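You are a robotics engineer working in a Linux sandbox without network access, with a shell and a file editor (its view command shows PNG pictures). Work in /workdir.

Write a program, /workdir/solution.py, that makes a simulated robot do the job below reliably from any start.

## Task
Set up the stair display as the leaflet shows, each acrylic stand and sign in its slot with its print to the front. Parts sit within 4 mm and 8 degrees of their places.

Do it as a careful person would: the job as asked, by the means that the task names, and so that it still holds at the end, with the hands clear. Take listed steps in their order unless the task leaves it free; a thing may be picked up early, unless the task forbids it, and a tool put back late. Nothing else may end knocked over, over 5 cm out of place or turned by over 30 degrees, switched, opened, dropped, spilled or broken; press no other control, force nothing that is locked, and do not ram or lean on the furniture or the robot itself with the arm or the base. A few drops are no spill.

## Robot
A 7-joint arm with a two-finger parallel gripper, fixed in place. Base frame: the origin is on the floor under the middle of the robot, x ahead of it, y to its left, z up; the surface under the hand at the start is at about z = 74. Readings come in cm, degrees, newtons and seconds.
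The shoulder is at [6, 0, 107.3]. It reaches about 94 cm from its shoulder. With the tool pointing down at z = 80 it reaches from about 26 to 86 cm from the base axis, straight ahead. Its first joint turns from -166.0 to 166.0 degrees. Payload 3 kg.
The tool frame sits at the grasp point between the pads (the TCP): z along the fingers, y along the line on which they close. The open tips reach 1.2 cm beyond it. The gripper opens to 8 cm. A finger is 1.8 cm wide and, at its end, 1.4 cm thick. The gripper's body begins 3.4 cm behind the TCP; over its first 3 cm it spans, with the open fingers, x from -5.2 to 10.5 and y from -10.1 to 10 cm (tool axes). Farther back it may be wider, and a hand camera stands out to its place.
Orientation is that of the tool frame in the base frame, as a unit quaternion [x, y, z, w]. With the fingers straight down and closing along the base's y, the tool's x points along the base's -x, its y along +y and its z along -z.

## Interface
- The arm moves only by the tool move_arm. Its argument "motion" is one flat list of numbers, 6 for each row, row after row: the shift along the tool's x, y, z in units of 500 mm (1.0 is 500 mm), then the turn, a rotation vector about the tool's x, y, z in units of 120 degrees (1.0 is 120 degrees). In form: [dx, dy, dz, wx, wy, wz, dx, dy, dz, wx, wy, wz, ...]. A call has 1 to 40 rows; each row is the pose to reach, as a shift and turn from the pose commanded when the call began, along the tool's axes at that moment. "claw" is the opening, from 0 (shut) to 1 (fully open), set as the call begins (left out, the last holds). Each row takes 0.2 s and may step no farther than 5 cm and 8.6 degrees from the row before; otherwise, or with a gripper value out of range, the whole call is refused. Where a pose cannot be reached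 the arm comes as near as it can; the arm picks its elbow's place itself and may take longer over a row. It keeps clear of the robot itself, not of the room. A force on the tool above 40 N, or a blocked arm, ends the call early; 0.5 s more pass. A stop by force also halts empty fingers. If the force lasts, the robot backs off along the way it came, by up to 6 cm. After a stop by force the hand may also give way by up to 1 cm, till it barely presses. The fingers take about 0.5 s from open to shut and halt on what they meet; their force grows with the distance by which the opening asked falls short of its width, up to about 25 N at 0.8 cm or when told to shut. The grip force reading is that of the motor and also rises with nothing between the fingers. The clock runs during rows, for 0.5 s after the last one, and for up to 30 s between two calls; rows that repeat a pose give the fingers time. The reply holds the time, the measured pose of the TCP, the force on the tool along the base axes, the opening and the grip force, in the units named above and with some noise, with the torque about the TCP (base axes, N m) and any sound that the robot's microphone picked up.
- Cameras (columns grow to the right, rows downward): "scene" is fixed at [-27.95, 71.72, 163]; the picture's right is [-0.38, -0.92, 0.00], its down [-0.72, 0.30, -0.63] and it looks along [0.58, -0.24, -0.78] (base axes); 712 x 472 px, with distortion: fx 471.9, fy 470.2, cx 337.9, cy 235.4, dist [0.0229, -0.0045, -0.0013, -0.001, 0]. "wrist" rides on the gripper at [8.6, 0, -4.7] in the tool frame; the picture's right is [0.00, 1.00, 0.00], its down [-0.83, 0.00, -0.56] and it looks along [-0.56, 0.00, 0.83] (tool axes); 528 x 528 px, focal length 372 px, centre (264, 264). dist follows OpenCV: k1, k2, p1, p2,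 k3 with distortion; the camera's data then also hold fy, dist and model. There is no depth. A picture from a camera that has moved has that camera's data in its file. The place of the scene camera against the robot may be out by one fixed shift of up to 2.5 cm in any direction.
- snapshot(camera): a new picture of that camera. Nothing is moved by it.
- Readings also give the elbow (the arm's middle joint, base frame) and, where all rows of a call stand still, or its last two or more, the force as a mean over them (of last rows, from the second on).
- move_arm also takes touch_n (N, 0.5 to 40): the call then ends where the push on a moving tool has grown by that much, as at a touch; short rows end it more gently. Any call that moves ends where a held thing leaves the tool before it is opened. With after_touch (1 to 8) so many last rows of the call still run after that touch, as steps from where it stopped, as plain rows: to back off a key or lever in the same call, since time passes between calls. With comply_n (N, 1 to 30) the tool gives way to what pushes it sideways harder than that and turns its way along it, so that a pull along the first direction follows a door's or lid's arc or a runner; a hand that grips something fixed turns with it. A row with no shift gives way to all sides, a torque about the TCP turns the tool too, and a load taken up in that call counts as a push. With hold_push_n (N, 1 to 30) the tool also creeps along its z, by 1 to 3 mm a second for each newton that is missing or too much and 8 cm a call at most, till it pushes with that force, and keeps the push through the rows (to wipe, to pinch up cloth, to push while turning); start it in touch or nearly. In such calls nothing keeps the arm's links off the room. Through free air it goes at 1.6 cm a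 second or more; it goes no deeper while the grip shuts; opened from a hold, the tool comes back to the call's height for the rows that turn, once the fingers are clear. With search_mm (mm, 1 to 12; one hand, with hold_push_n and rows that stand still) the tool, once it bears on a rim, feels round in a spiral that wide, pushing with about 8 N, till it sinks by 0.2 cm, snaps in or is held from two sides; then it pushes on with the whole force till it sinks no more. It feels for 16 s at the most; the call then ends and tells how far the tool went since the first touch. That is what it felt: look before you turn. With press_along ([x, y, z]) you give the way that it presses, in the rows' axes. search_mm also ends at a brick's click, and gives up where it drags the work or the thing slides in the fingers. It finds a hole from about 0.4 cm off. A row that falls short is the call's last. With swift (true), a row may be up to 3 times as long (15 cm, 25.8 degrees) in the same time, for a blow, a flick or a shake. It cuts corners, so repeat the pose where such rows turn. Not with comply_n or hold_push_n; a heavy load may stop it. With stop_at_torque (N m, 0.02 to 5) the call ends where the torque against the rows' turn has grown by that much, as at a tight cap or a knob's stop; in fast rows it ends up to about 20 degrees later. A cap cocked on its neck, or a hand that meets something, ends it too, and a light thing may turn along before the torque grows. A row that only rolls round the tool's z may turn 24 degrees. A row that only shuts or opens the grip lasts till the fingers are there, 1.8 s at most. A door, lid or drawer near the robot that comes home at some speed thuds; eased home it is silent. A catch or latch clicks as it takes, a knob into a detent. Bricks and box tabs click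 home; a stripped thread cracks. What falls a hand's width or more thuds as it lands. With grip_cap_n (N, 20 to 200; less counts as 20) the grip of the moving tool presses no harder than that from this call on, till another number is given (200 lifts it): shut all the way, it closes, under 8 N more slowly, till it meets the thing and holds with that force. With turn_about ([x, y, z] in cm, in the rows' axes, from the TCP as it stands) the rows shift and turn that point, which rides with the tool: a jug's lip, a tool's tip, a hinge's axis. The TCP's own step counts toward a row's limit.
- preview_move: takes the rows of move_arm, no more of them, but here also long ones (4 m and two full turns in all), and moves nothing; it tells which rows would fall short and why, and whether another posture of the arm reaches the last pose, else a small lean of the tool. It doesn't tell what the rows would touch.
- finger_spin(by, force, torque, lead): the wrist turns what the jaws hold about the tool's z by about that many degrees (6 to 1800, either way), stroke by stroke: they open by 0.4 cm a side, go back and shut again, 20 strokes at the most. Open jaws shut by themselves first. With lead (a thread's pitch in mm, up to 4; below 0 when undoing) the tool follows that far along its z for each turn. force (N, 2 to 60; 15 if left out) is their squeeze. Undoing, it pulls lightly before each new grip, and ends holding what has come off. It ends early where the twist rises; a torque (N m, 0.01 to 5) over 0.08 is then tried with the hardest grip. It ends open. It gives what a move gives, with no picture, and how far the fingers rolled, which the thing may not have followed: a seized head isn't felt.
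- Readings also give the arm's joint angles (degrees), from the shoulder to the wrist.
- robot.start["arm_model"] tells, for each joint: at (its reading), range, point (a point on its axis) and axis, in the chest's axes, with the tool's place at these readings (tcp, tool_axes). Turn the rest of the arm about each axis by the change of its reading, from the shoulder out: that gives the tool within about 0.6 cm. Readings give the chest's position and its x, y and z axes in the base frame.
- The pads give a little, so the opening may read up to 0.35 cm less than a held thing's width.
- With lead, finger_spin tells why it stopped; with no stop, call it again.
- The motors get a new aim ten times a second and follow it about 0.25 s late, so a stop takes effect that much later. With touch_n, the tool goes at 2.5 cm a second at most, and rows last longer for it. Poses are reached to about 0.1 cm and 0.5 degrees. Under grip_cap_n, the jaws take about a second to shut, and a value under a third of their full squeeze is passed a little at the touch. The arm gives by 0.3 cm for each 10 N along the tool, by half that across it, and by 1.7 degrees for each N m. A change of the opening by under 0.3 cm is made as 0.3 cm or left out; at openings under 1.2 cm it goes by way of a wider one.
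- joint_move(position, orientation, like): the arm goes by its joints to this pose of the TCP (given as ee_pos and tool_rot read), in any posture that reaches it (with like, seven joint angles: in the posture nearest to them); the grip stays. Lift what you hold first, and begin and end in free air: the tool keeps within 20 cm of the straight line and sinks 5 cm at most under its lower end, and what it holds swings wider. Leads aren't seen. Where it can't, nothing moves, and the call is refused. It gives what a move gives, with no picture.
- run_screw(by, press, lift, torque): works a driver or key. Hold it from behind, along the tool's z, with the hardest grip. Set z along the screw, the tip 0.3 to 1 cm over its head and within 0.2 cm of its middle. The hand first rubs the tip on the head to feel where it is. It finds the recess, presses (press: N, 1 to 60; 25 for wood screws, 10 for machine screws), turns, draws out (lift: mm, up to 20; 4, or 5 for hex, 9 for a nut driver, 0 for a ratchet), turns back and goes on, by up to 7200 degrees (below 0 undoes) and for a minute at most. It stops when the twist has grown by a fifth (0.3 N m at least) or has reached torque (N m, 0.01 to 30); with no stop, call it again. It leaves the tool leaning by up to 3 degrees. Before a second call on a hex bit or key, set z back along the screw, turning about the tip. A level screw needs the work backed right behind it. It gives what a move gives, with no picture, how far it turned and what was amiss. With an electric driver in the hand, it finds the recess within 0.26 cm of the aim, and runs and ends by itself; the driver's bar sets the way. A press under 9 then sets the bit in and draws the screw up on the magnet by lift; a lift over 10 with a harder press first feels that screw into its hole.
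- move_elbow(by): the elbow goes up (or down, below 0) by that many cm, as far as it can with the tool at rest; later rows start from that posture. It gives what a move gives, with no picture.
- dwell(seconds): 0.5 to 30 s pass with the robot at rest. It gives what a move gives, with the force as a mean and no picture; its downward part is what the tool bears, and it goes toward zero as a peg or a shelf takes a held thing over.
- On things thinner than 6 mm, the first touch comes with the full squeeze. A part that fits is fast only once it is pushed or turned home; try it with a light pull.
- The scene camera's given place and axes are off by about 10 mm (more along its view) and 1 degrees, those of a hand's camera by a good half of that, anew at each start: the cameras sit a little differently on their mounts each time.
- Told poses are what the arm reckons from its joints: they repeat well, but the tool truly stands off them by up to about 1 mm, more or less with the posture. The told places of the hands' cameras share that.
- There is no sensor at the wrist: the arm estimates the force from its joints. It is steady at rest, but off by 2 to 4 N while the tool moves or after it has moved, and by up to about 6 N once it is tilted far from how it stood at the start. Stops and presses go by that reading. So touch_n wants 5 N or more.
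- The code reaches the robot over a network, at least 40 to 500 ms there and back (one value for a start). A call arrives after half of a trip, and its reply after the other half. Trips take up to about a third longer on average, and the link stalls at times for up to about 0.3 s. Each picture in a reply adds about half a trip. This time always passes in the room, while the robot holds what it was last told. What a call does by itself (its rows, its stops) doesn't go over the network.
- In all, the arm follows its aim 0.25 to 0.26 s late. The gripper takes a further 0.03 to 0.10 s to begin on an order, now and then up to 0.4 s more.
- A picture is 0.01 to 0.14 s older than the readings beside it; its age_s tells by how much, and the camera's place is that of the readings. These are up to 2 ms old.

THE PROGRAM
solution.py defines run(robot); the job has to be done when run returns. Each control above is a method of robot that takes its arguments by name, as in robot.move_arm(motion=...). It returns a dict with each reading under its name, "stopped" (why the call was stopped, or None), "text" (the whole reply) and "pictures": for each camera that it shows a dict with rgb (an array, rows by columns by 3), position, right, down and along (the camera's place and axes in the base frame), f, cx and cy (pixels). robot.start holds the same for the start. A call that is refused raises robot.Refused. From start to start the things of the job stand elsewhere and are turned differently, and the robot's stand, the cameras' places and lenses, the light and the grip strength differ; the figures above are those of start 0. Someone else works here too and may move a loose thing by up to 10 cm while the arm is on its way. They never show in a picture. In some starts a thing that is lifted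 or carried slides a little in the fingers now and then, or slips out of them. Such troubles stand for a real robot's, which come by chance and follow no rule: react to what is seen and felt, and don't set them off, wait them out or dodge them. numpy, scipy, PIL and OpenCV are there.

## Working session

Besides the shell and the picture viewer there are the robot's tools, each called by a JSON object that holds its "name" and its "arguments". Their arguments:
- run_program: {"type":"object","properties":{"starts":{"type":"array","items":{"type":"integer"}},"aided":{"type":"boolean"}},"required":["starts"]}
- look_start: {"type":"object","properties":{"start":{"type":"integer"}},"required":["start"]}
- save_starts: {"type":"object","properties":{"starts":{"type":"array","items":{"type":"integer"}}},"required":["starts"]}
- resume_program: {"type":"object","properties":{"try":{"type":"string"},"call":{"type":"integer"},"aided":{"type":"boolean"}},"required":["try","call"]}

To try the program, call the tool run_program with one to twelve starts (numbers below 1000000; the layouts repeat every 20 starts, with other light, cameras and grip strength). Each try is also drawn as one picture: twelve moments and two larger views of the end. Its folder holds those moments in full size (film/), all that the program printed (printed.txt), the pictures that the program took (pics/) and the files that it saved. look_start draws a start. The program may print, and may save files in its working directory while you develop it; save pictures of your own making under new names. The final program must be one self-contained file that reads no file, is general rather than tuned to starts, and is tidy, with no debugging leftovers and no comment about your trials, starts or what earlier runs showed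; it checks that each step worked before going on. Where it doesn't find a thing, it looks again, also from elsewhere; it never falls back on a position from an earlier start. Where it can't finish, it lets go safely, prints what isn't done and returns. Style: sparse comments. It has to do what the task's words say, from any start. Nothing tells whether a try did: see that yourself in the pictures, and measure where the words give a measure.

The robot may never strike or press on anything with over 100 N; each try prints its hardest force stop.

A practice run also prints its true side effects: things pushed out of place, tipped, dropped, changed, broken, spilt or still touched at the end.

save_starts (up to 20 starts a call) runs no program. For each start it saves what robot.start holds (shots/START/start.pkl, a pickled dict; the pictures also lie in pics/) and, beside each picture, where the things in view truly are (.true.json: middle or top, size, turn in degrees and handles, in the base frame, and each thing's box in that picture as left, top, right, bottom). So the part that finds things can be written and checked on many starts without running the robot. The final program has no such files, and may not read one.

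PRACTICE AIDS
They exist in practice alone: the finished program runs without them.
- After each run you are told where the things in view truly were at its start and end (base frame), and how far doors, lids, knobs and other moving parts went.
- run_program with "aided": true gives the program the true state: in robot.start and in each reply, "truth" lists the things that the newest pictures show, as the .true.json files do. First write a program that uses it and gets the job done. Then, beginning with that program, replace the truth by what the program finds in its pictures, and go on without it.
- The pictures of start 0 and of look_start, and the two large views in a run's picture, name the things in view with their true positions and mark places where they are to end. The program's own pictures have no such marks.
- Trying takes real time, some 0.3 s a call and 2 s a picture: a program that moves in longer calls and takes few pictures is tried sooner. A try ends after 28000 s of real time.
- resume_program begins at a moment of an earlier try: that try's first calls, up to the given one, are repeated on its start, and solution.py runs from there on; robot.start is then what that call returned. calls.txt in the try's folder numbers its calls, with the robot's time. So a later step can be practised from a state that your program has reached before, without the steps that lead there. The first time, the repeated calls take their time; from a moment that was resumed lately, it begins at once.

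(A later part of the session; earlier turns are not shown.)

```bash
cd /workdir && cat dev/t32.py; cat dev/t51.py; sed -n 40,70p dev/tv.py; cat dev/src/10_core.py | sed -n 75,182p
```

```text
# plans for parts as found in the logs: python3 dev/t32.py run:pic:name ...
exec(open('/workdir/dev/shot.py').read())
def stuck(a):
    run,i,name=a.split(':'); S=shots(run); k=[j for j,s in enumerate(S) if s['poses'][0] is not None][0]
    V=[restore(dict(s,mount=S[-1]['mount'],balance=S[-1]['balance']))[0] for s in S[:k]]; w0=restore(S[k+6])[1]
    chart=Chart(V,TABLE,(-95,-95),(100,95))
    ground = np.maximum(cv2.blur(chart.of("table"), (5, 5)), maximum_filter(1 - chart.free_of(w0.known()), 9))
    inner = cv2.erode(ground, cv2.getStructuringElement(cv2.MORPH_ELLIPSE, (29, 29)))
    w=restore(S[min(int(i),len(S)-1)])[1]; w.bare = chart.low + 2 * np.argwhere(inner[::4, ::4] > .4)
    part=[p for p in w.parts if name in p.name and not p.seat and p.T is not None][0]
    return w,part
if sys.argv[0].endswith('t32.py'):
  print([len(g) for g in GRIPS.values()])
  for a in sys.argv[1:]:
    w,part=stuck(a); t=time.time(); print(a,part.middle.round(1),'spots',np.array(w.spots(part)).tolist())
    for st in w.rescues(part,[])[:2]:
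        g=GRIPS[part.shape][st.grip]; print('  ',show(st),'back',w.run_up(part,g.tool,g.width),'lean',np.degrees(np.arccos(abs(st.seat.T[2,2]))).round(),st.seat.T[:2,3].round())
    t1=time.time()
    for T,_,m in itertools.islice(w.drags(part),1): print('   drag',T[:3,3].round(1),'tilt',np.degrees(np.arccos(-T[2,2])).round(),m.round(1))
    print('   blockers',[b.name for b in w.blockers(part)])
    print('   time',round(t1-t,1),round(time.time()-t1,1))
exec(open('/workdir/dev/t33.py').read().split('for d in sorted')[0])
W=pickle.load(open('/tmp/worlds.pkl','rb'))
for n in sorted(W):
  if n%2==int(sys.argv[1]):
    out=[]
    for side in (-1,1):
        w=truth_world(n); w.bare=W[n][1]; a,part=w.panels
        a.sit(next(s for s in w.seats(a) if s.proper and s.slot==('groove',side))); part.seat=part.host=None
        goals=lambda p:[s for s in w.open_seats(p) if s.proper]
        for flip in (0,180):
            seats=w.table_seats(part,[turn(Z,k)@turn(Y,flip) for k in (0,45,90,135)])
            if not seats: out.append('noseat'); continue
            part.T=seats[0].T
            s=next(w.options([part],goals,(w.steps,w.detours)),None); out.append(f"{s and round(s.cost)}")
    print(n,np.round(np.linalg.norm(np.array(w.spots(part))-SHOULDER[:2],axis=1)),*out,flush=True)
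    for s,t in zip(w.shelves,g('shelf')): s.T=P(t,75)
    for s in w.shelves:
        if s.T is None: s.T=w.shelves[0].T@shift(0,-7,0)
    for k,nm in enumerate(['bear','star','cat','fish','frog','cloud','bird','rabbit','price']):
        p=[s for s in w.stands if s.name==nm][0]; p.sit([q for q in w.seats(p) if q.slot==('tray',k)][0])
    w.plate.sit([q for q in w.seats(w.plate) if q.slot=='tray'][0])
    return w
def show(st):
    g=GRIPS[st.part.shape][st.grip]; T=st.seat.T@st.release@g.tool; A=st.part.T@st.take@g.tool
    return f"{st.part.name[:6]} c{st.cost:.1f} w{g.width:.1f} tcp{g.tool[:3,3].round(1)} tilt{np.degrees(np.arccos(-A[2,2])):.0f}/{np.degrees(np.arccos(-T[2,2])):.0f} {st.seat.slot} rel{st.release[1,3]:.1f}/{np.degrees(rotvec(st.release)[0]):.0f}"
    return np.array([(-w, -h), (w, -h), (w, h), (-w, h)]) / 2 + (x, y)


def prism(polygon, half):
    return np.array([(x, y, z) for z in (-half, half) for x, y in polygon])


def box_corners(box):
    return np.array(list(itertools.product(*np.reshape(box, (3, 2)))), float)


def planes_of(corners):
    return np.unique(ConvexHull(corners).equations.round(5), axis=0)


def ray_entry(planes, origin, rays):
    """Where origin + t * ray enters a convex solid; inf for a miss."""
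    rate = rays @ planes[:, :3].T
    t = -(planes[:, :3] @ origin + planes[:, 3]) / np.where(abs(rate) < 1e-9, 1e-9, rate)
    enter = np.where(rate <= -1e-9, t, 0).max(1)
    leave = np.where(rate > -1e-9, t, np.inf).min(1)
    return np.where(enter < leave, enter, np.inf)


class Shape:
    """A union of convex pieces, with points on its edges and faces. Slots open in its top."""

    def __init__(self, pieces, slots=(), step=.3):
        self.pieces = [planes_of(p) for p in pieces]
        self.corners = np.vstack(pieces)
        self.low, self.high = self.corners.min(0), self.corners.max(0)
        self.middle = (self.low + self.high) / 2
        self.radius = np.linalg.norm(self.high - self.low) / 2
        edges, points, faces = [], [self.corners], []
        for k, corners in enumerate(pieces):
            hull = ConvexHull(corners)
            for i, near in enumerate(hull.neighbors):
                a, b, c = corners[hull.simplices[i]]
                points.append(self.spread(a, b, c, 1.6 * step))
                faces.append((a, b, c, hull.equations[i, :3]))
                for j in near[near > i]:
                    n, m = hull.equations[[i, j], :3]
                    if n @ m < .9999:
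                        ends = corners[np.intersect1d(hull.simplices[i], hull.simplices[j])]
                        edges += [e for e in self.edge(*ends, n, m, step) if self.distance(e[0][None], k)[0] > .02]
        self.edges = np.array(edges)
        self.points = np.vstack(points + [self.edges[:, 0]])
        self.points = self.points[np.unique((self.points / (.7 * step)).round(), axis=0, return_index=True)[1]]
        self.skin = self.scatter(np.array(faces), 160)
        rims = [np.c_[s, np.full(4, self.high[2])] for s in slots]
        self.rims = np.reshape([e for r in rims for a, b in zip(r, np.roll(r, -1, 0))
                                for e in self.edge(a, b, Z, np.cross(Z, unit(b - a)), .7 * step, .1)], (-1, 4, 3))

    @staticmethod
    def edge(a, b, n, m, step, margin=0.0):
        way = unit(b - a)
        a, b = a + margin * way, b - margin * way
        count = max(3, round(np.linalg.norm(b - a) / step))
        return [(a + (b - a) * (i + .5) / count, way, n, m) for i in range(count)]

    @staticmethod
    def spread(a, b, c, step):
        n = int(max(np.linalg.norm(b - a), np.linalg.norm(c - a)) / step) + 1
        u, v = np.mgrid[:n + 1, :n + 1].reshape(2, -1, 1) / n
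        return (a + u * (b - a) + v * (c - a))[(u + v <= 1)[:, 0]]

    def scatter(self, faces, count):
        """Points spread evenly over the outer faces, with their normals."""
        area = np.cumsum(np.linalg.norm(np.cross(faces[:, 1] - faces[:, 0], faces[:, 2] - faces[:, 0]), axis=1))
        i = np.arange(count) + .5
        a, b, c, n = faces[np.searchsorted(area, area[-1] * i / count)].transpose(1, 0, 2)
        u, v = np.sqrt(i * .7549 % 1)[:, None], (i * .5698 % 1)[:, None]
        points = a + u * (b - a) + u * v * (c - b)
        return np.stack([points, n], 1)[self.distance(points + .02 * n) > 0]

    def distance(self, points, skip=None):
        found = [(points @ p[:, :3].T + p[:, 3]).max(1) for k, p in enumerate(self.pieces) if k != skip]
        return np.min(found, axis=0) if found else np.full(len(points), np.inf)

    def entry(self, origin, rays):
        return np.min([ray_entry(p, origin, rays) for p in self.pieces], axis=0)


class Body:
    def __init__(self, name, shape, paints, T=None):
        self.name, self.shape, self.paints, self.T = name, shape, paints, T
        self.host = self.seat = self.last = None
        self.least_fit, self.fallen = .6, False
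        self.misses = self.jams = 0.0

    def sit(self, seat):
        self.seat, self.host, self.T = seat, seat.host, seat.T

    @property
    def root(self):
        return self.host.root if self.host else self

    @property
    def middle(self):
        return apply(self.T, self.shape.middle)

    @property
    def corners(self):
        return apply(self.T, self.shape.corners)

    def at(self, T):
        return Body(self.name, self.shape, self.paints, T)
```

```bash
cd /workdir && wc -l dev/src/* && cat dev/src/50_world.py
```

```text
   181 dev/src/10_core.py
    54 dev/src/15_parts.py
   416 dev/src/20_vision.py
   140 dev/src/30_arm.py
   176 dev/src/40_grasp.py
   306 dev/src/50_world.py
   144 dev/src/60_hand.py
   291 dev/src/70_find.py
   419 dev/src/80_job.py
  2127 total


# ---------------------------------------------------------------- what stands where, and what to do next

class Seat(namedtuple("Seat", "slot proper host local depth")):
    """A place for a part: in a slot of that depth, or lying on the table."""

    @property
    def T(self):
        return self.local if self.host is None else self.host.T @ self.local


Step = namedtuple("Step", "cost part take grip seat release run_up", defaults=[0])
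REGRIP_COST = 5.0
FLAT = [turn(Z, a) @ turn(Y, flip) for a in range(0, 360, 45) for flip in (0, 180)]
POSTURES = np.array([turn(Z, a) @ turn(Y, b) @ turn(X, c) @ DOWN
                     for a in range(0, 360, 45) for b in both(0, 15, 30, 45) for c in both(0, 20, 30, 40, 50)])


def effort(tools):
    """The cost of working with the tool in these poses."""
    tilt = np.degrees(np.arccos(np.clip(-tools[:, 2, 2], -1, 1)))
    return np.where(tilt > 62, np.inf, strain(tools) + (tilt / 45) ** 2 + 3 * np.clip(-tools[:, 2, 0] - .1, 0, 1) ** 2)


class World:
    def __init__(self):
        self.base = Body("base", BASE, ("wood",))
        self.tray = Body("tray", TRAY, ("wood",))
        self.rack = Body("rack", RACK, ("wood",))
        self.leaflet = Body("leaflet", LEAFLET, ("white",))
        self.panels = [Body("side panel", PANEL, ("pink",)) for _ in range(2)]
        self.shelves = [Body("shelf", SHELF, ("teal", "glaring teal")) for _ in range(3)]
        self.stands = [Body(name, shape, ("white", name)) for name, shape in STANDS.items()]
        self.plate = Body("name plate", PLATE, ("navy", "dull navy"))
        self.parts = [*self.panels, *self.shelves, *self.stands, self.plate]
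        self.bodies = [self.base, self.tray, self.rack, self.leaflet, *self.parts]
        self.bare = np.zeros((0, 2))
        for shelf in self.shelves:
            shelf.least_fit = .72

    def known(self, *without):
        return [b for b in self.bodies if b.T is not None and b not in without]

    def group(self, body):
        """A body and all that rides on it."""
        return [body] + [r for b in self.known() if b.host is body for r in self.group(b)]

    def move(self, body, move):
        for b in self.group(body):
            b.T = move @ b.T

    def holder(self, slot):
        return next((p for p in self.parts if p.seat and p.seat.slot == slot), None)

    def points(self, *without):
        return np.vstack([np.zeros((0, 3))] + [apply(b.T, b.shape.points) for b in self.known(*without)])

    def seats(self, part):
        """The slots that are free for a part, in every way that it goes in."""
        def ways(slot, host, T, depth, final=False):
            return [Seat(slot, final and not a, host, T @ turn(Z, a) @ UPRIGHT, depth) for a in (0, 180)]

        seats = []
        if part.shape is PANEL:
            for s in (-1, 1):
                seats += ways(("groove", s), self.base, shift(10.8 * s, 1.2, -1.4) @ turn(Z, 90), 1.4, True)
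                seats += ways(("rack", s), self.rack, shift(0, 3 * s, -1.2), 1.2)
        elif part.shape is SHELF:
            seats = [Seat(("step", k), True, self.base, shift(0, 1 + y, h - .4) @ turn(Z, a), 1.0)
                     for k, (y, h) in enumerate(STEPS) for a in (0, 180)]
        elif part.shape is PLATE:
            seats = ways("front", self.base, shift(0, -8.5, -1.4), 1.4, True)
            seats += ways("tray", self.tray, shift(0, 11.75, -1), 1.0)
            seats += [s._replace(proper=False, local=s.local @ shift(0, 5, 0) @ turn(Z, a) @ shift(0, -2, 0))
                      for s in seats for a in (90, -90)]
        else:
            seats = ways("front", self.base, shift(0, -8.5, -1.4), 1.4)
            for k, (x, y) in enumerate(TRAY_SLOTS):
                seats += ways(("tray", k), self.tray, shift(x, y, -1), 1.0)
            for k, j in itertools.product(range(3), range(3)):
                shelf = self.holder(("step", k))
                if shelf:
                    way = round(shelf.T[:3, 0] @ self.base.T[:3, 0])
                    T = turn(Z, 90 - 90 * way) @ shift(6.4 * (j - 1), 0, -1)
                    seats += ways(("shelf", k, j), shelf, T, 1.0, ROWS[k][j] == part.name)
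        return [s for s in seats if s.host.T is not None and self.holder(s.slot) in (None, part)]

    def covered(self, part, T):
        """Whether another part lies loose over the place that a part takes up at pose T."""
        for other in self.parts:
            if other is not part and other.T is not None and not other.seat:
                under = apply(other.T, other.shape.points) - np.arange(.4, 14, .4)[:, None, None] * Z
                under = apply(inv(T), under.reshape(-1, 3))
                under = under[((under > part.shape.low) & (under < part.shape.high)).all(1)]
                if (part.shape.distance(under) < 0).any():
                    return True
        return False

    def open_seats(self, part):
        return [s for s in self.seats(part) if not self.covered(part, s.T)]

    def spots(self, part):
        """The three freest spots of the table within easy reach."""
        room = cKDTree(self.points(part)[::5, :2]).query(self.bare)[0]
        radius = np.linalg.norm(self.bare - SHOULDER[:2], axis=1)
        value = np.minimum(room, 16) - .15 * abs(radius - 56) - .05 * np.linalg.norm(self.bare - part.middle[:2], axis=1)
        value[(room < min(part.shape.radius + 2, 10.5)) | (radius > 76)] = -np.inf
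        spots = []
        while len(spots) < 3 and np.isfinite(value).any():
            spots.append(self.bare[value.argmax()])
            value[np.linalg.norm(self.bare - spots[-1], axis=1) < 14] = -np.inf
        return spots

    def table_seats(self, part, turns=FLAT):
        """Ways to rest a part, turned in any of these ways, on the freest spots."""
        points = self.points(part)[::5] * (1, 1, 0) + TABLE * Z
        seats = []
        for spot, R in itertools.product(self.spots(part), turns):
            corners = apply(R, part.shape.corners - part.shape.middle)
            T = shift(*spot, TABLE - corners[:, 2].min()) @ R @ shift(*-part.shape.middle)
            if part.shape.distance(apply(inv(T), points[np.linalg.norm(points[:, :2] - spot, axis=1) < 16])).min(initial=9) > 1.5:
                seats.append(Seat(None, False, None, T, 0.0))
        return seats

    def spare_seats(self, part):
        """Places where a part may wait."""
        return [s for s in self.open_seats(part) if s.host in (self.tray, self.rack)] + self.table_seats(part)

    def resting(self, part, grip):
        """Where to lay a part down that is held by any grip, as flat as the hand allows; None if nowhere."""
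        seats = self.table_seats(part, POSTURES @ pose(R=grip.tool[:3, :3].T))
        if not seats:
            return None
        poses = np.array([s.T for s in seats])
        tools, points = poses @ grip.tool, self.points(part)
        cost = effort(tools) + (np.degrees(np.arccos(np.minimum(abs(poses[:, 2, 2]), 1))) / 25) ** 2
        cost += np.linalg.norm(poses[:, :2, 3] - part.middle[:2], axis=1) / 60
        free = (i for i in np.argsort(cost)[:np.isfinite(cost).sum()]
                if clearance(tools[i:i + 1], [grip.width + 1.2], points)[0] > .3)
        return next((seats[i] for i in free), None)

    def costs(self, part, T, points, wanted):
        """For each of a part's grips, the cost of having the hand on it at pose T."""
        grips = GRIPS[part.shape]
        tools = T @ np.array([g.tool for g in grips])
        cost = np.where(wanted, effort(tools), np.inf)
        check = np.flatnonzero(np.isfinite(cost))
        if len(check):
            points = points[np.linalg.norm(points[:, :2] - apply(T, part.shape.middle)[:2], axis=1) < 42]
            room = clearance(tools[check], [max(1.3, grips[i].width + .55) for i in check], points,
                             apply(T, part.shape.corners)[:, 2].min())
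            cost[check] += np.where(room > .1, (np.clip(.6 - room, 0, 1) / .28) ** 2, np.inf)
        return cost

    def releases(self, part, seat):
        """Poses, relative to the seat, in which a part may be let go to drop the rest of the way."""
        if part.shape is PANEL and seat.host:
            # Its low end goes in first: caught on the rim, it would swing round in the fingers.
            return [(0.0, shift(.03, .18, 0) @ turn(Z, 1.3))]
        found = [(0.0, np.eye(4))]
        if seat.T[2, 1] > .9 and (seat.proper or seat.slot == "tray"):
            found.append((.8, shift(0, seat.depth - .6, 0)))
            leans = ((4, .7), (5, .7), (6, .6), (6, .7), (7, .6)) if part.shape is PLATE else ((4, .55),)
            found += [(1.5 + (lean / 5) ** 2 + 4 * (.7 - inside), shift(0, seat.depth, 0) @ turn(X, lean) @ shift(0, -inside, 0))
                      for lean, inside in leans]
        return found

    def takes(self, part, points):
        """For each grip, the cost of taking a part with it and the part's pose as it does: far off, it may be leant."""
        grips = GRIPS[part.shape]
        own = np.array([g.cost for g in grips]) + part.misses + part.jams
        leans = (0, 4, -4, 7, -7, 10, -10) if part.seat and part.shape is not SHELF and part.shape is not PANEL else (0,)
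        poses = np.array([shift(0, 2, 0) @ turn(X, lean) @ shift(0, -2, 0) for lean in leans])
        costs, wanted = [], np.array([not g.rough for g in grips])
        for lean, take in zip(leans, poses):
            costs.append(own + (lean / 4) ** 2 + self.costs(part, part.T @ take, points, wanted))
            if not lean:
                wanted &= np.array([g.width < 1 for g in grips]) & (posture(part.T @ [g.tool for g in grips])[0] > 70)
        return np.min(costs, axis=0), poses[np.argmin(costs, axis=0)]

    def steps(self, part, seats):
        """Ways to take a part straight to one of the seats."""
        points = self.points(part)
        start, takes = self.takes(part, points)
        steps = []
        for seat in seats:
            for extra, release in self.releases(part, seat):
                cost = start + extra + self.costs(part, seat.T @ release, points, np.isfinite(start))
                steps += [Step(cost[i], part, takes[i], i, seat, release) for i in np.flatnonzero(np.isfinite(cost))]
        return steps

    def detours(self, part, goals):
        """First steps of the ways to a goal on which the part is put down and gripped anew, the best first."""
        grips, points = GRIPS[part.shape], self.points(part)
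        own = np.array([g.cost for g in grips]) + part.jams + REGRIP_COST
        exact = np.array([not g.rough for g in grips])
        start, takes = self.takes(part, points)
        if not goals or not np.isfinite(start).any():
            return []
        seats = [s for s in self.open_seats(part) if not s.proper and part.shape is not SHELF] + self.table_seats(part)
        stops = [(extra, s, release) for s in seats if max(apart(s.T, part.T)) > 1 for extra, release in self.releases(part, s)]
        if not stops:
            return []
        table = np.array([extra + self.costs(part, s.T @ release, points, exact) for extra, s, release in stops])
        finish = np.min([extra + self.costs(part, s.T @ release, points, exact)
                         for s in goals for extra, release in self.releases(part, s)], axis=0)
        for _ in range(4):
            left = (table + own + finish).min(1)
            finish = np.minimum(finish, (table + left[:, None]).min(0))
        cost = start + REGRIP_COST + table + left[:, None]
        order = [np.unravel_index(i, cost.shape) for i in np.argsort(cost, axis=None)[:200]]
        return [Step(cost[k, i], part, takes[i], i, *stops[k][1:]) for k, i in order if np.isfinite(cost[k, i])]

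    def loose_grips(self, part):
        """Any grips at all with which a fallen part can be lifted out, with their costs, the best first."""
        grips = GRIPS[part.shape]
        cost = [g.cost for g in grips] + self.costs(part, part.T, self.points(part), True) + part.misses
        return ((cost[i], i) for i in np.argsort(cost)[:min(120, np.isfinite(cost).sum())]
                if self.run_up(part, grips[i].tool, grips[i].width) is not None)

    def rescues(self, part, goals):
        """Ways to take a fallen part as it comes and lay it on a free spot, unless it lies on one."""
        if part.seat or any(np.linalg.norm(spot - part.middle[:2]) < 3 for spot in self.spots(part)):
            return []
        steps = [Step(cost, part, np.eye(4), i, self.resting(part, GRIPS[part.shape][i]), np.eye(4))
                 for cost, i in itertools.islice(self.loose_grips(part), 8)]
        return [s for s in steps if s.seat]

    def options(self, parts, goals, ways):
        """Steps for any of the parts that the hand has room for, those of the first ways first."""
        for way in ways:
            steps = sorted((s for p in parts for s in way(p, goals(p))), key=lambda s: s.cost)
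            steps = (s if s.part.seat else s._replace(run_up=self.run_up(s.part, *GRIPS[s.part.shape][s.grip][:2]))
                     for s in steps[:80])
            yield from itertools.islice((s for s in steps if s.run_up is not None), 12)

    def blockers(self, part):
        """The fewest seated parts, the last to go in first, that keep the hand from a fallen part."""
        def free_without(parts):
            poses = [p.T for p in parts]
            for p in parts:
                p.T = None
            free = next(self.loose_grips(part), None) is not None
            for p, T in zip(parts, poses):
                p.T = T
            return free

        out = sorted((p for p in self.parts if p.seat and p.seat.proper and p.shape is not PANEL),
                     key=lambda p: (p.shape is not SHELF, p.middle[2]))
        if not free_without(out):
            return []
        for p in list(out):
            under = any(q is p.host or q.shape is p.shape is SHELF and q.middle[2] < p.middle[2] for q in out)
            if not under and free_without([q for q in out if q is not p]):
                out.remove(p)
        return out[::-1]

    def around(self, part):
        """Points on the things near a part, but for those that it touches or has pushed aside."""
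        found = [apply(b.T, b.shape.points) for b in self.known(part)]
        found = np.vstack([p[d > .2] for p in found for d in [part.shape.distance(apply(inv(part.T), p))] if d.min() > -.15])
        return found[np.linalg.norm(found[:, :2] - part.middle[:2], axis=1) < part.shape.radius + 11]

    def run_up(self, part, hold, width, carries=True):
        """How far back along its fingers the hand is free to rise from a loose part; None if it never is."""
        points, around, T = self.points(*[part][carries:]), self.around(part), part.T @ hold
        points = points[np.linalg.norm(points[:, :2] - T[:2, 3], axis=1) < 35]
        for back in (0, 2, 4, 6, 9):
            path = np.array([shift(0, 0, .3) @ T @ shift(0, 0, -d) for d in range(back)]
                            + [shift(0, 0, h) @ T @ shift(0, 0, -back) for h in (.3, 1, 2, 3, 4.5, 6, 8, 10, 12, 15)])
            if not np.isfinite(strain(path[:back + 1])).all() or clearance(path, [width + .7] * len(path), points).min() < .05:
                continue
            if not carries or all(part.shape.distance(apply(hold @ inv(P), around)).min(initial=0) > -.2 for P in path):
                return back
        return None

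    def drags(self, part):
        """Ways to draw a part to a more open place under the shut fingertips: a tool pose, its run-up and a shift."""
        points, middle, floor = self.points(part), part.middle, part.corners[:, 2].min()
        walls, around = (p[p[:, 2] > floor + .3] for p in (points, self.around(part)))
        moves = np.array([rot(np.radians(a) * Z) @ (d, 0, 0) for a in range(0, 360, 15) for d in (3, 6, 9)] + [0 * X])
        ends = (middle + moves)[:, :2]
        radius = np.linalg.norm(ends - SHOULDER[:2], axis=1)
        value = np.minimum(cKDTree(walls[:, :2]).query(ends)[0], 12) - 2 * np.maximum(abs(radius - 56) - 18, 0)
        good = (value > value[-1] + 1) & (cKDTree(self.bare).query(ends)[0] < 3)
        for k in np.flatnonzero(good):
            room = [part.shape.distance(apply(inv(part.T), around - t * moves[k])).min(initial=1) for t in np.linspace(0, 1, 7)]
            good[k] = min(room) > min(room[0], .5) - .15
        sites = part.shape.skin[part.shape.skin[:, 1, 2] * part.T[2, 2] > .5, 0]
        inner = sites * (1, 1, 0) + part.shape.middle * Z
        sites = apply(part.T, sites[np.all([part.shape.distance(inner + .7 * d) < .01 for d in (X, Y, -X, -Y)], axis=0)])
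        tips = [turn(Z, a) @ turn(Y, t) @ DOWN @ shift(-.9 * np.sign(t), 0, -1.2) for a in range(0, 360, 30)
                for t in both(0, 15, 30, 45, 58)]
        tools = np.array([pose(site) @ tip for site in sites for tip in tips]).reshape(-1, 4, 4)
        cost = effort(tools) + np.repeat(np.linalg.norm(sites - middle, axis=1) / part.shape.radius, len(tips))
        for i in np.argsort(cost)[:min(1500, np.isfinite(cost).sum() * good.any())]:
            T = tools[i]
            back = self.run_up(part, inv(part.T) @ T, -.7, False) if clearance(T[None], [0], points, floor)[0] > .2 else None
            # Pulled, a part trails the fingers; pushed, it swings round.
            worth = value - .1 * np.linalg.norm(moves, axis=1) + .3 * unit(moves) @ (sites[i // len(tips)] - middle)
            for k in sorted(np.flatnonzero(good & (back is not None)), key=lambda k: -worth[k]):
                path = np.array([pose(t * moves[k]) @ T for t in (.25, .5, .75, 1)])
                if np.isfinite(strain(path)).all() and clearance(path, [0] * 4, points, floor).min() > .2:
                    yield T, back, moves[k]
                    break
```

```bash
cd /workdir && cat dev/src/40_grasp.py
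```

```text
# ---------------------------------------------------------------- the hand and its grips

def finger_boxes(gap):
    g = gap / 2
    return [(-.9, .9, g, g + 1.45, -.7, 1.2), (-1, 1, g, g + 2, -1.6, -.7), (-1.05, 1.05, g, g + 2.6, -3.4, -1.6)]


def hand_boxes(gap):
    """The hand's half with y above zero: fingers, palm, motor, camera, its stalk and the wrist."""
    return np.array(finger_boxes(gap) + [
        (-1.8, 1.8, -9.6, 9.6, -4.8, -3.35), (-2.3, 2.3, -10, 10, -12, -4.8), (-4.2, 0, -1.8, 1.8, -9, -3.65),
        (-5.3, 0, -1.8, 1.8, -9, -4.35), (6.7, 10.6, -1.8, 1.8, -7.4, -3.35), (0, 9, -1.2, 1.2, -11, -5.5),
        (-5, 5, -5, 5, -30, -10)]).reshape(-1, 3, 2)


def hand_points(gap):
    points = np.vstack([np.stack(np.meshgrid(*[np.linspace(a, b, int((b - a) / 2.5) + 2) for a, b in box]), -1)
                        .reshape(-1, 3) for box in hand_boxes(gap)])
    return np.vstack([points, points * (1, -1, 1)])


CAMERA = np.array([8.6, 0, -4.7])
FINGER = Shape([box_corners(b) for b in finger_boxes(0)], step=1.0)


def forearm_balls(tools):
    wrist, way = posture(tools)[3:]
    return np.stack([wrist - way * d for d in (0, 9, 18)], 1)


def clearance(tools, gaps, points, support=TABLE):
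    """Room between hand poses and points, up to 1 cm. Fingertips may come down to the support's height."""
    room = np.ones(len(tools))
    for i, (T, gap, balls) in enumerate(zip(tools, gaps, forearm_balls(tools))):
        boxes = hand_boxes(gap)
        middle, half = boxes.mean(2), (boxes[..., 1] - boxes[..., 0]) / 2
        lowest = T[2, 3] + middle @ (T[2, 0], -abs(T[2, 1]), T[2, 2]) - half @ abs(T[2, :3])
        if lowest[0] < TABLE - .1:
            room[i] = 0
            continue
        room[i] = min(1, lowest[1:].min() - TABLE, balls[:, 2].min() - 7 - TABLE)
        near = points[points[:, 2] > min(lowest.min(), balls[:, 2].min() - 7) - 1]
        if len(near) and room[i] > 0:
            if balls[:, 2].min() - 8 < near[:, 2].max():
                room[i] = min(room[i], np.sqrt(((near[::4, None] - balls) ** 2).sum(2).min()) - 7)
            p = (near - T[:3, 3]) @ T[:3, :3]
            p[:, 1] = abs(p[:, 1])
            keep = (p[:, 2] < 2.2) & (p[:, 1] < 11) & (p[:, 0] > -6.3) & (p[:, 0] < 11.6)
            d = np.linalg.norm(np.maximum(abs(p[keep, None] - middle) - half, 0), axis=2)
            d[(near[keep, 2] < support + .12) & (lowest[0] > support - .1), 0] = 1
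            room[i] = min(room[i], d.min(initial=1))
    return room


Grip = namedtuple("Grip", "tool width cost flat rough", defaults=[False])


def pinch(tcp, way, across, width, cost, flat=False):
    return [Grip(pose(tcp, np.array([np.cross(y, way), y, way]).T), width, cost, flat) for y in (across, -across)]


def face_grips(shape, centre, angles, overlaps, cost=0.0):
    """Grips on the two faces, coming in over the outline toward a point of it."""
    grips = []
    for angle in angles:
        way = rot(np.radians(angle) * Z) @ -Y
        rim = shape.entry(centre - 30 * way, way[None])[0] - 30
        for overlap in overlaps if np.isfinite(rim) else ():
            grips += pinch(centre + way * (rim + overlap - 1.2), way, Z, shape.high[2] - shape.low[2],
                           cost + (max(2.2 - overlap, 0) / .8) ** 2 + (angle / 60) ** 2 * (abs(angle) < 60))
    return grips


def edge_grips(site, width, tilts, depths, cost):
    """Grips across an upright part's width, with the site that far behind the fingertips."""
    ways = [rot(np.radians(tilt) * X) @ -Y for tilt in tilts]
    return [g for way in ways for depth in depths
            for g in pinch(site + way * (depth - 1.2), way, X, width, cost + (max(1.3 - depth, 0) / .7) ** 2)]


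def flat_grips(shape, site, across, width, tilts, cost, sides=(1, -1), lift=.07):
    """Grips across a part that lies on a face, with the fingertips just off what it lies on."""
    pad = np.mgrid[-.88:.89:.11, -.6:1.21:.1].reshape(2, -1).T
    half, along = (shape.high[2] - shape.low[2]) / 2, np.cross(across, Z)
    grips = []
    for side, tilt in itertools.product(sides, tilts):
        way = rot(np.radians(tilt) * across) @ (-side * Z)
        points = pad @ np.array([np.cross(across, way), way])
        height = side * points[:, 2] - (side * points[:, 2]).min() + lift
        touching = points[height < 2 * half].mean(0)
        rise = lift - half - (side * points[:, 2]).min()
        grips += pinch(site - along * (touching @ along) + side * rise * Z, way, across, width, cost, True)
    return grips


def slanted_grips(shape, site, across, width):
    """Grips across a part that leans, with the fingertips just above its lower edge."""
    thickness, grips = shape.high[2] - shape.low[2], []
    for side, roll, tilt in itertools.product((1, -1), np.radians(both(8, 16, 24, 30)), both(0, 25)):
        R = rot(roll * np.cross(across, Z))
        way, drop = R @ rot(np.radians(tilt) * across) @ (-side * Z), width * abs(np.sin(roll))
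        tips = site - side * R[:, 2] * ((drop + thickness * np.cos(roll)) / 2 - .1 - abs(tilt) / 70)
        if drop < 2.1 and width > 3:
            grips += pinch(tips - 1.2 * way, way, R @ across, width * np.cos(roll) + thickness * abs(np.sin(roll)), 1 + drop)
    return grips


def rough_grips(shape, centres, spans):
    """Grips from all round, good enough to get a part out of an awkward place. A span is a site, an axis and a width."""
    grips = [g for c in centres for g in face_grips(shape, np.array(c, float), range(-180, 180, 15), (1.0, 1.6, 2.2))]
    for site, across, width in spans:
        grips += flat_grips(shape, np.array(site, float), across, width, range(-55, 56, 10), .5)
        for angle, depth in itertools.product(range(0, 360, 12), (.7, 1.3)):
            way = rot(np.radians(angle) * across) @ Z
            grips += pinch(site + way * (depth - 1.2), way, across, width, 1.6 - depth)
        grips += slanted_grips(shape, np.array(site, float), across, width)
    return [g._replace(rough=True, cost=g.cost + np.linalg.norm(g.tool[:3, 3] - shape.middle) / 3) for g in grips]


def diagonals(shape):
    """Spans across a small flat shape, slantwise, whose two ends the pads can hold."""
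    spans = []
    for angle in (20, 40, 60, 120, 140, 160):
        axis = rot(np.radians(angle) * Z) @ X
        ends = shape.corners[np.argsort(shape.corners @ axis)[[0, -1]]] * (1, 1, 0)
        if np.linalg.norm(np.cross(ends[1] - ends[0], axis)) < 1.2:
            spans.append((ends.mean(0), axis, (ends[1] - ends[0]) @ axis))
    return spans


def both(*angles):
    return sorted({a * s for a in angles for s in (1, -1)})


def stand_grips(shape):
    right, left = (shape.corners[shape.corners[:, 0] * s > (shape.corners[:, 0] * s).max() - .03] for s in (1, -1))
    shorter = min((right, left), key=lambda side: np.ptp(side[:, 1]))
    site = np.array([shape.middle[0], shorter[:, 1].mean(), 0])
    width = shape.high[0] - shape.low[0]
    depths = (.6, .95, 1.3)
    if np.ptp(shorter[:, 1]) > 2:
        site[1], depths = shorter[:, 1].max(), (1.1, 1.4, 1.8, 2.3)
    grips = face_grips(shape, 3.6 * Y, both(0, 15, 30, 45, 75), (1.0, 1.25, 1.5, 1.8, 2.2, 2.7))
    grips += edge_grips(site, width, both(0, 8, 15, 24, 35, 45), depths, 1.0)
    site[1] = min(site[1], 4.35)
    grips += flat_grips(shape, site, X, width, both(0, 15, 25, 35, 40, 45, 50), 1.5)
    spans = [(site, X, width), (shape.middle * Y, Y, shape.high[1]), (.05 * Y, X, 2), *diagonals(shape)]
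    return grips + rough_grips(shape, [3.3 * Y], spans)


LYING = both(0, 15, 25, 35, 42, 48)
GRIPS = {shape: stand_grips(shape) for shape in STANDS.values()}
# Held by its faces, a panel pivots in the fingers at a light touch.
GRIPS[PANEL] = (edge_grips(np.array([5.2, 10.2, 0]), 5.2, both(0, 10, 20, 27, 34, 41, 48), (1.6, 2.0, 2.4), 0)
                + face_grips(PANEL, np.array([5.2, 8, 0]), both(0, 15, 30, 45), (2.4, 3.2, 3.9), 2.0)
                + face_grips(PANEL, np.array([0, 4, 0]), (0, 15, 30, 45), (1.8, 2.6), 1.5)
                + flat_grips(PANEL, np.array([5.2, 8.7, 0]), X, 5.2, LYING, 1.5)
                + flat_grips(PANEL, np.array([0, 3.8, 0]), Y, 7.6, both(0, 20), 2.5)
                + flat_grips(PANEL, np.array([-5.2, 2.0, 0]), Y, 4.0, both(0, 20), 3.0)
                + rough_grips(PANEL, [(5.2, 8, 0), (5.2, 2.5, 0), (0, 3, 0), (-5.2, 1.5, 0)],
                              [((5.2, 8.7, 0), X, 5.2), ((-.2, 3.8, 0), Y, 7.6), ((-5.4, 2, 0), Y, 4)]
                              + [((x - .2, h + .9, 0), X, 2) for x, h in STEPS[1:]]))
# With the camera close to it, a shelf would hide everything else.
GRIPS[SHELF] = [g._replace(cost=g.cost + (max(7 - abs(apply(g.tool, CAMERA)[2] + .5), 0) / 1.8) ** 2)
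                for x in (0, -3.2, 3.2, -7, 7)
                for g in flat_grips(SHELF, np.array([x, 0, -.5]), Y, 4.4, both(0, 12, 18, 25, 38), (x / 4) ** 2, lift=.14)]
GRIPS[SHELF] += [g for s in (1, -1) for tilt in both(0, 25) for way in [rot(np.radians(tilt) * Z) @ (s * Y)]
                 for g in pinch(np.array([3.2, -1.4 * s, -.5]), way, Z, 1.0, 2.0)]
GRIPS[SHELF] += rough_grips(SHELF, [(-9, 0, -.5), (9, 0, -.5)], [((x, 0, -.5), Y, 4.4) for x in (-11, -7, -3, 3, 7, 11)])
GRIPS[PLATE] = (face_grips(PLATE, 2 * Y, both(0, 7, 15, 180), (.9, 1.05, 1.2, 1.4, 1.7, 2.2))
                + [g for x in (-1, 1) for g in face_grips(PLATE, np.array([3.2 * x, 2.2, 0]),
                                                          [-x * a for a in (0, 35, 45, 55, 90)], (1.2, 1.7, 2.4), 1)]
                + [g for x in (-3.8, 0, 3.8) for g in flat_grips(PLATE, np.array([x, 2, 0]), Y, 4.0, LYING, 1.5)]
                + rough_grips(PLATE, [(x, 2, 0) for x in (-3, 0, 3)], [((x, 2, 0), Y, 4) for x in (-4.2, 0, 4.2)]))
```

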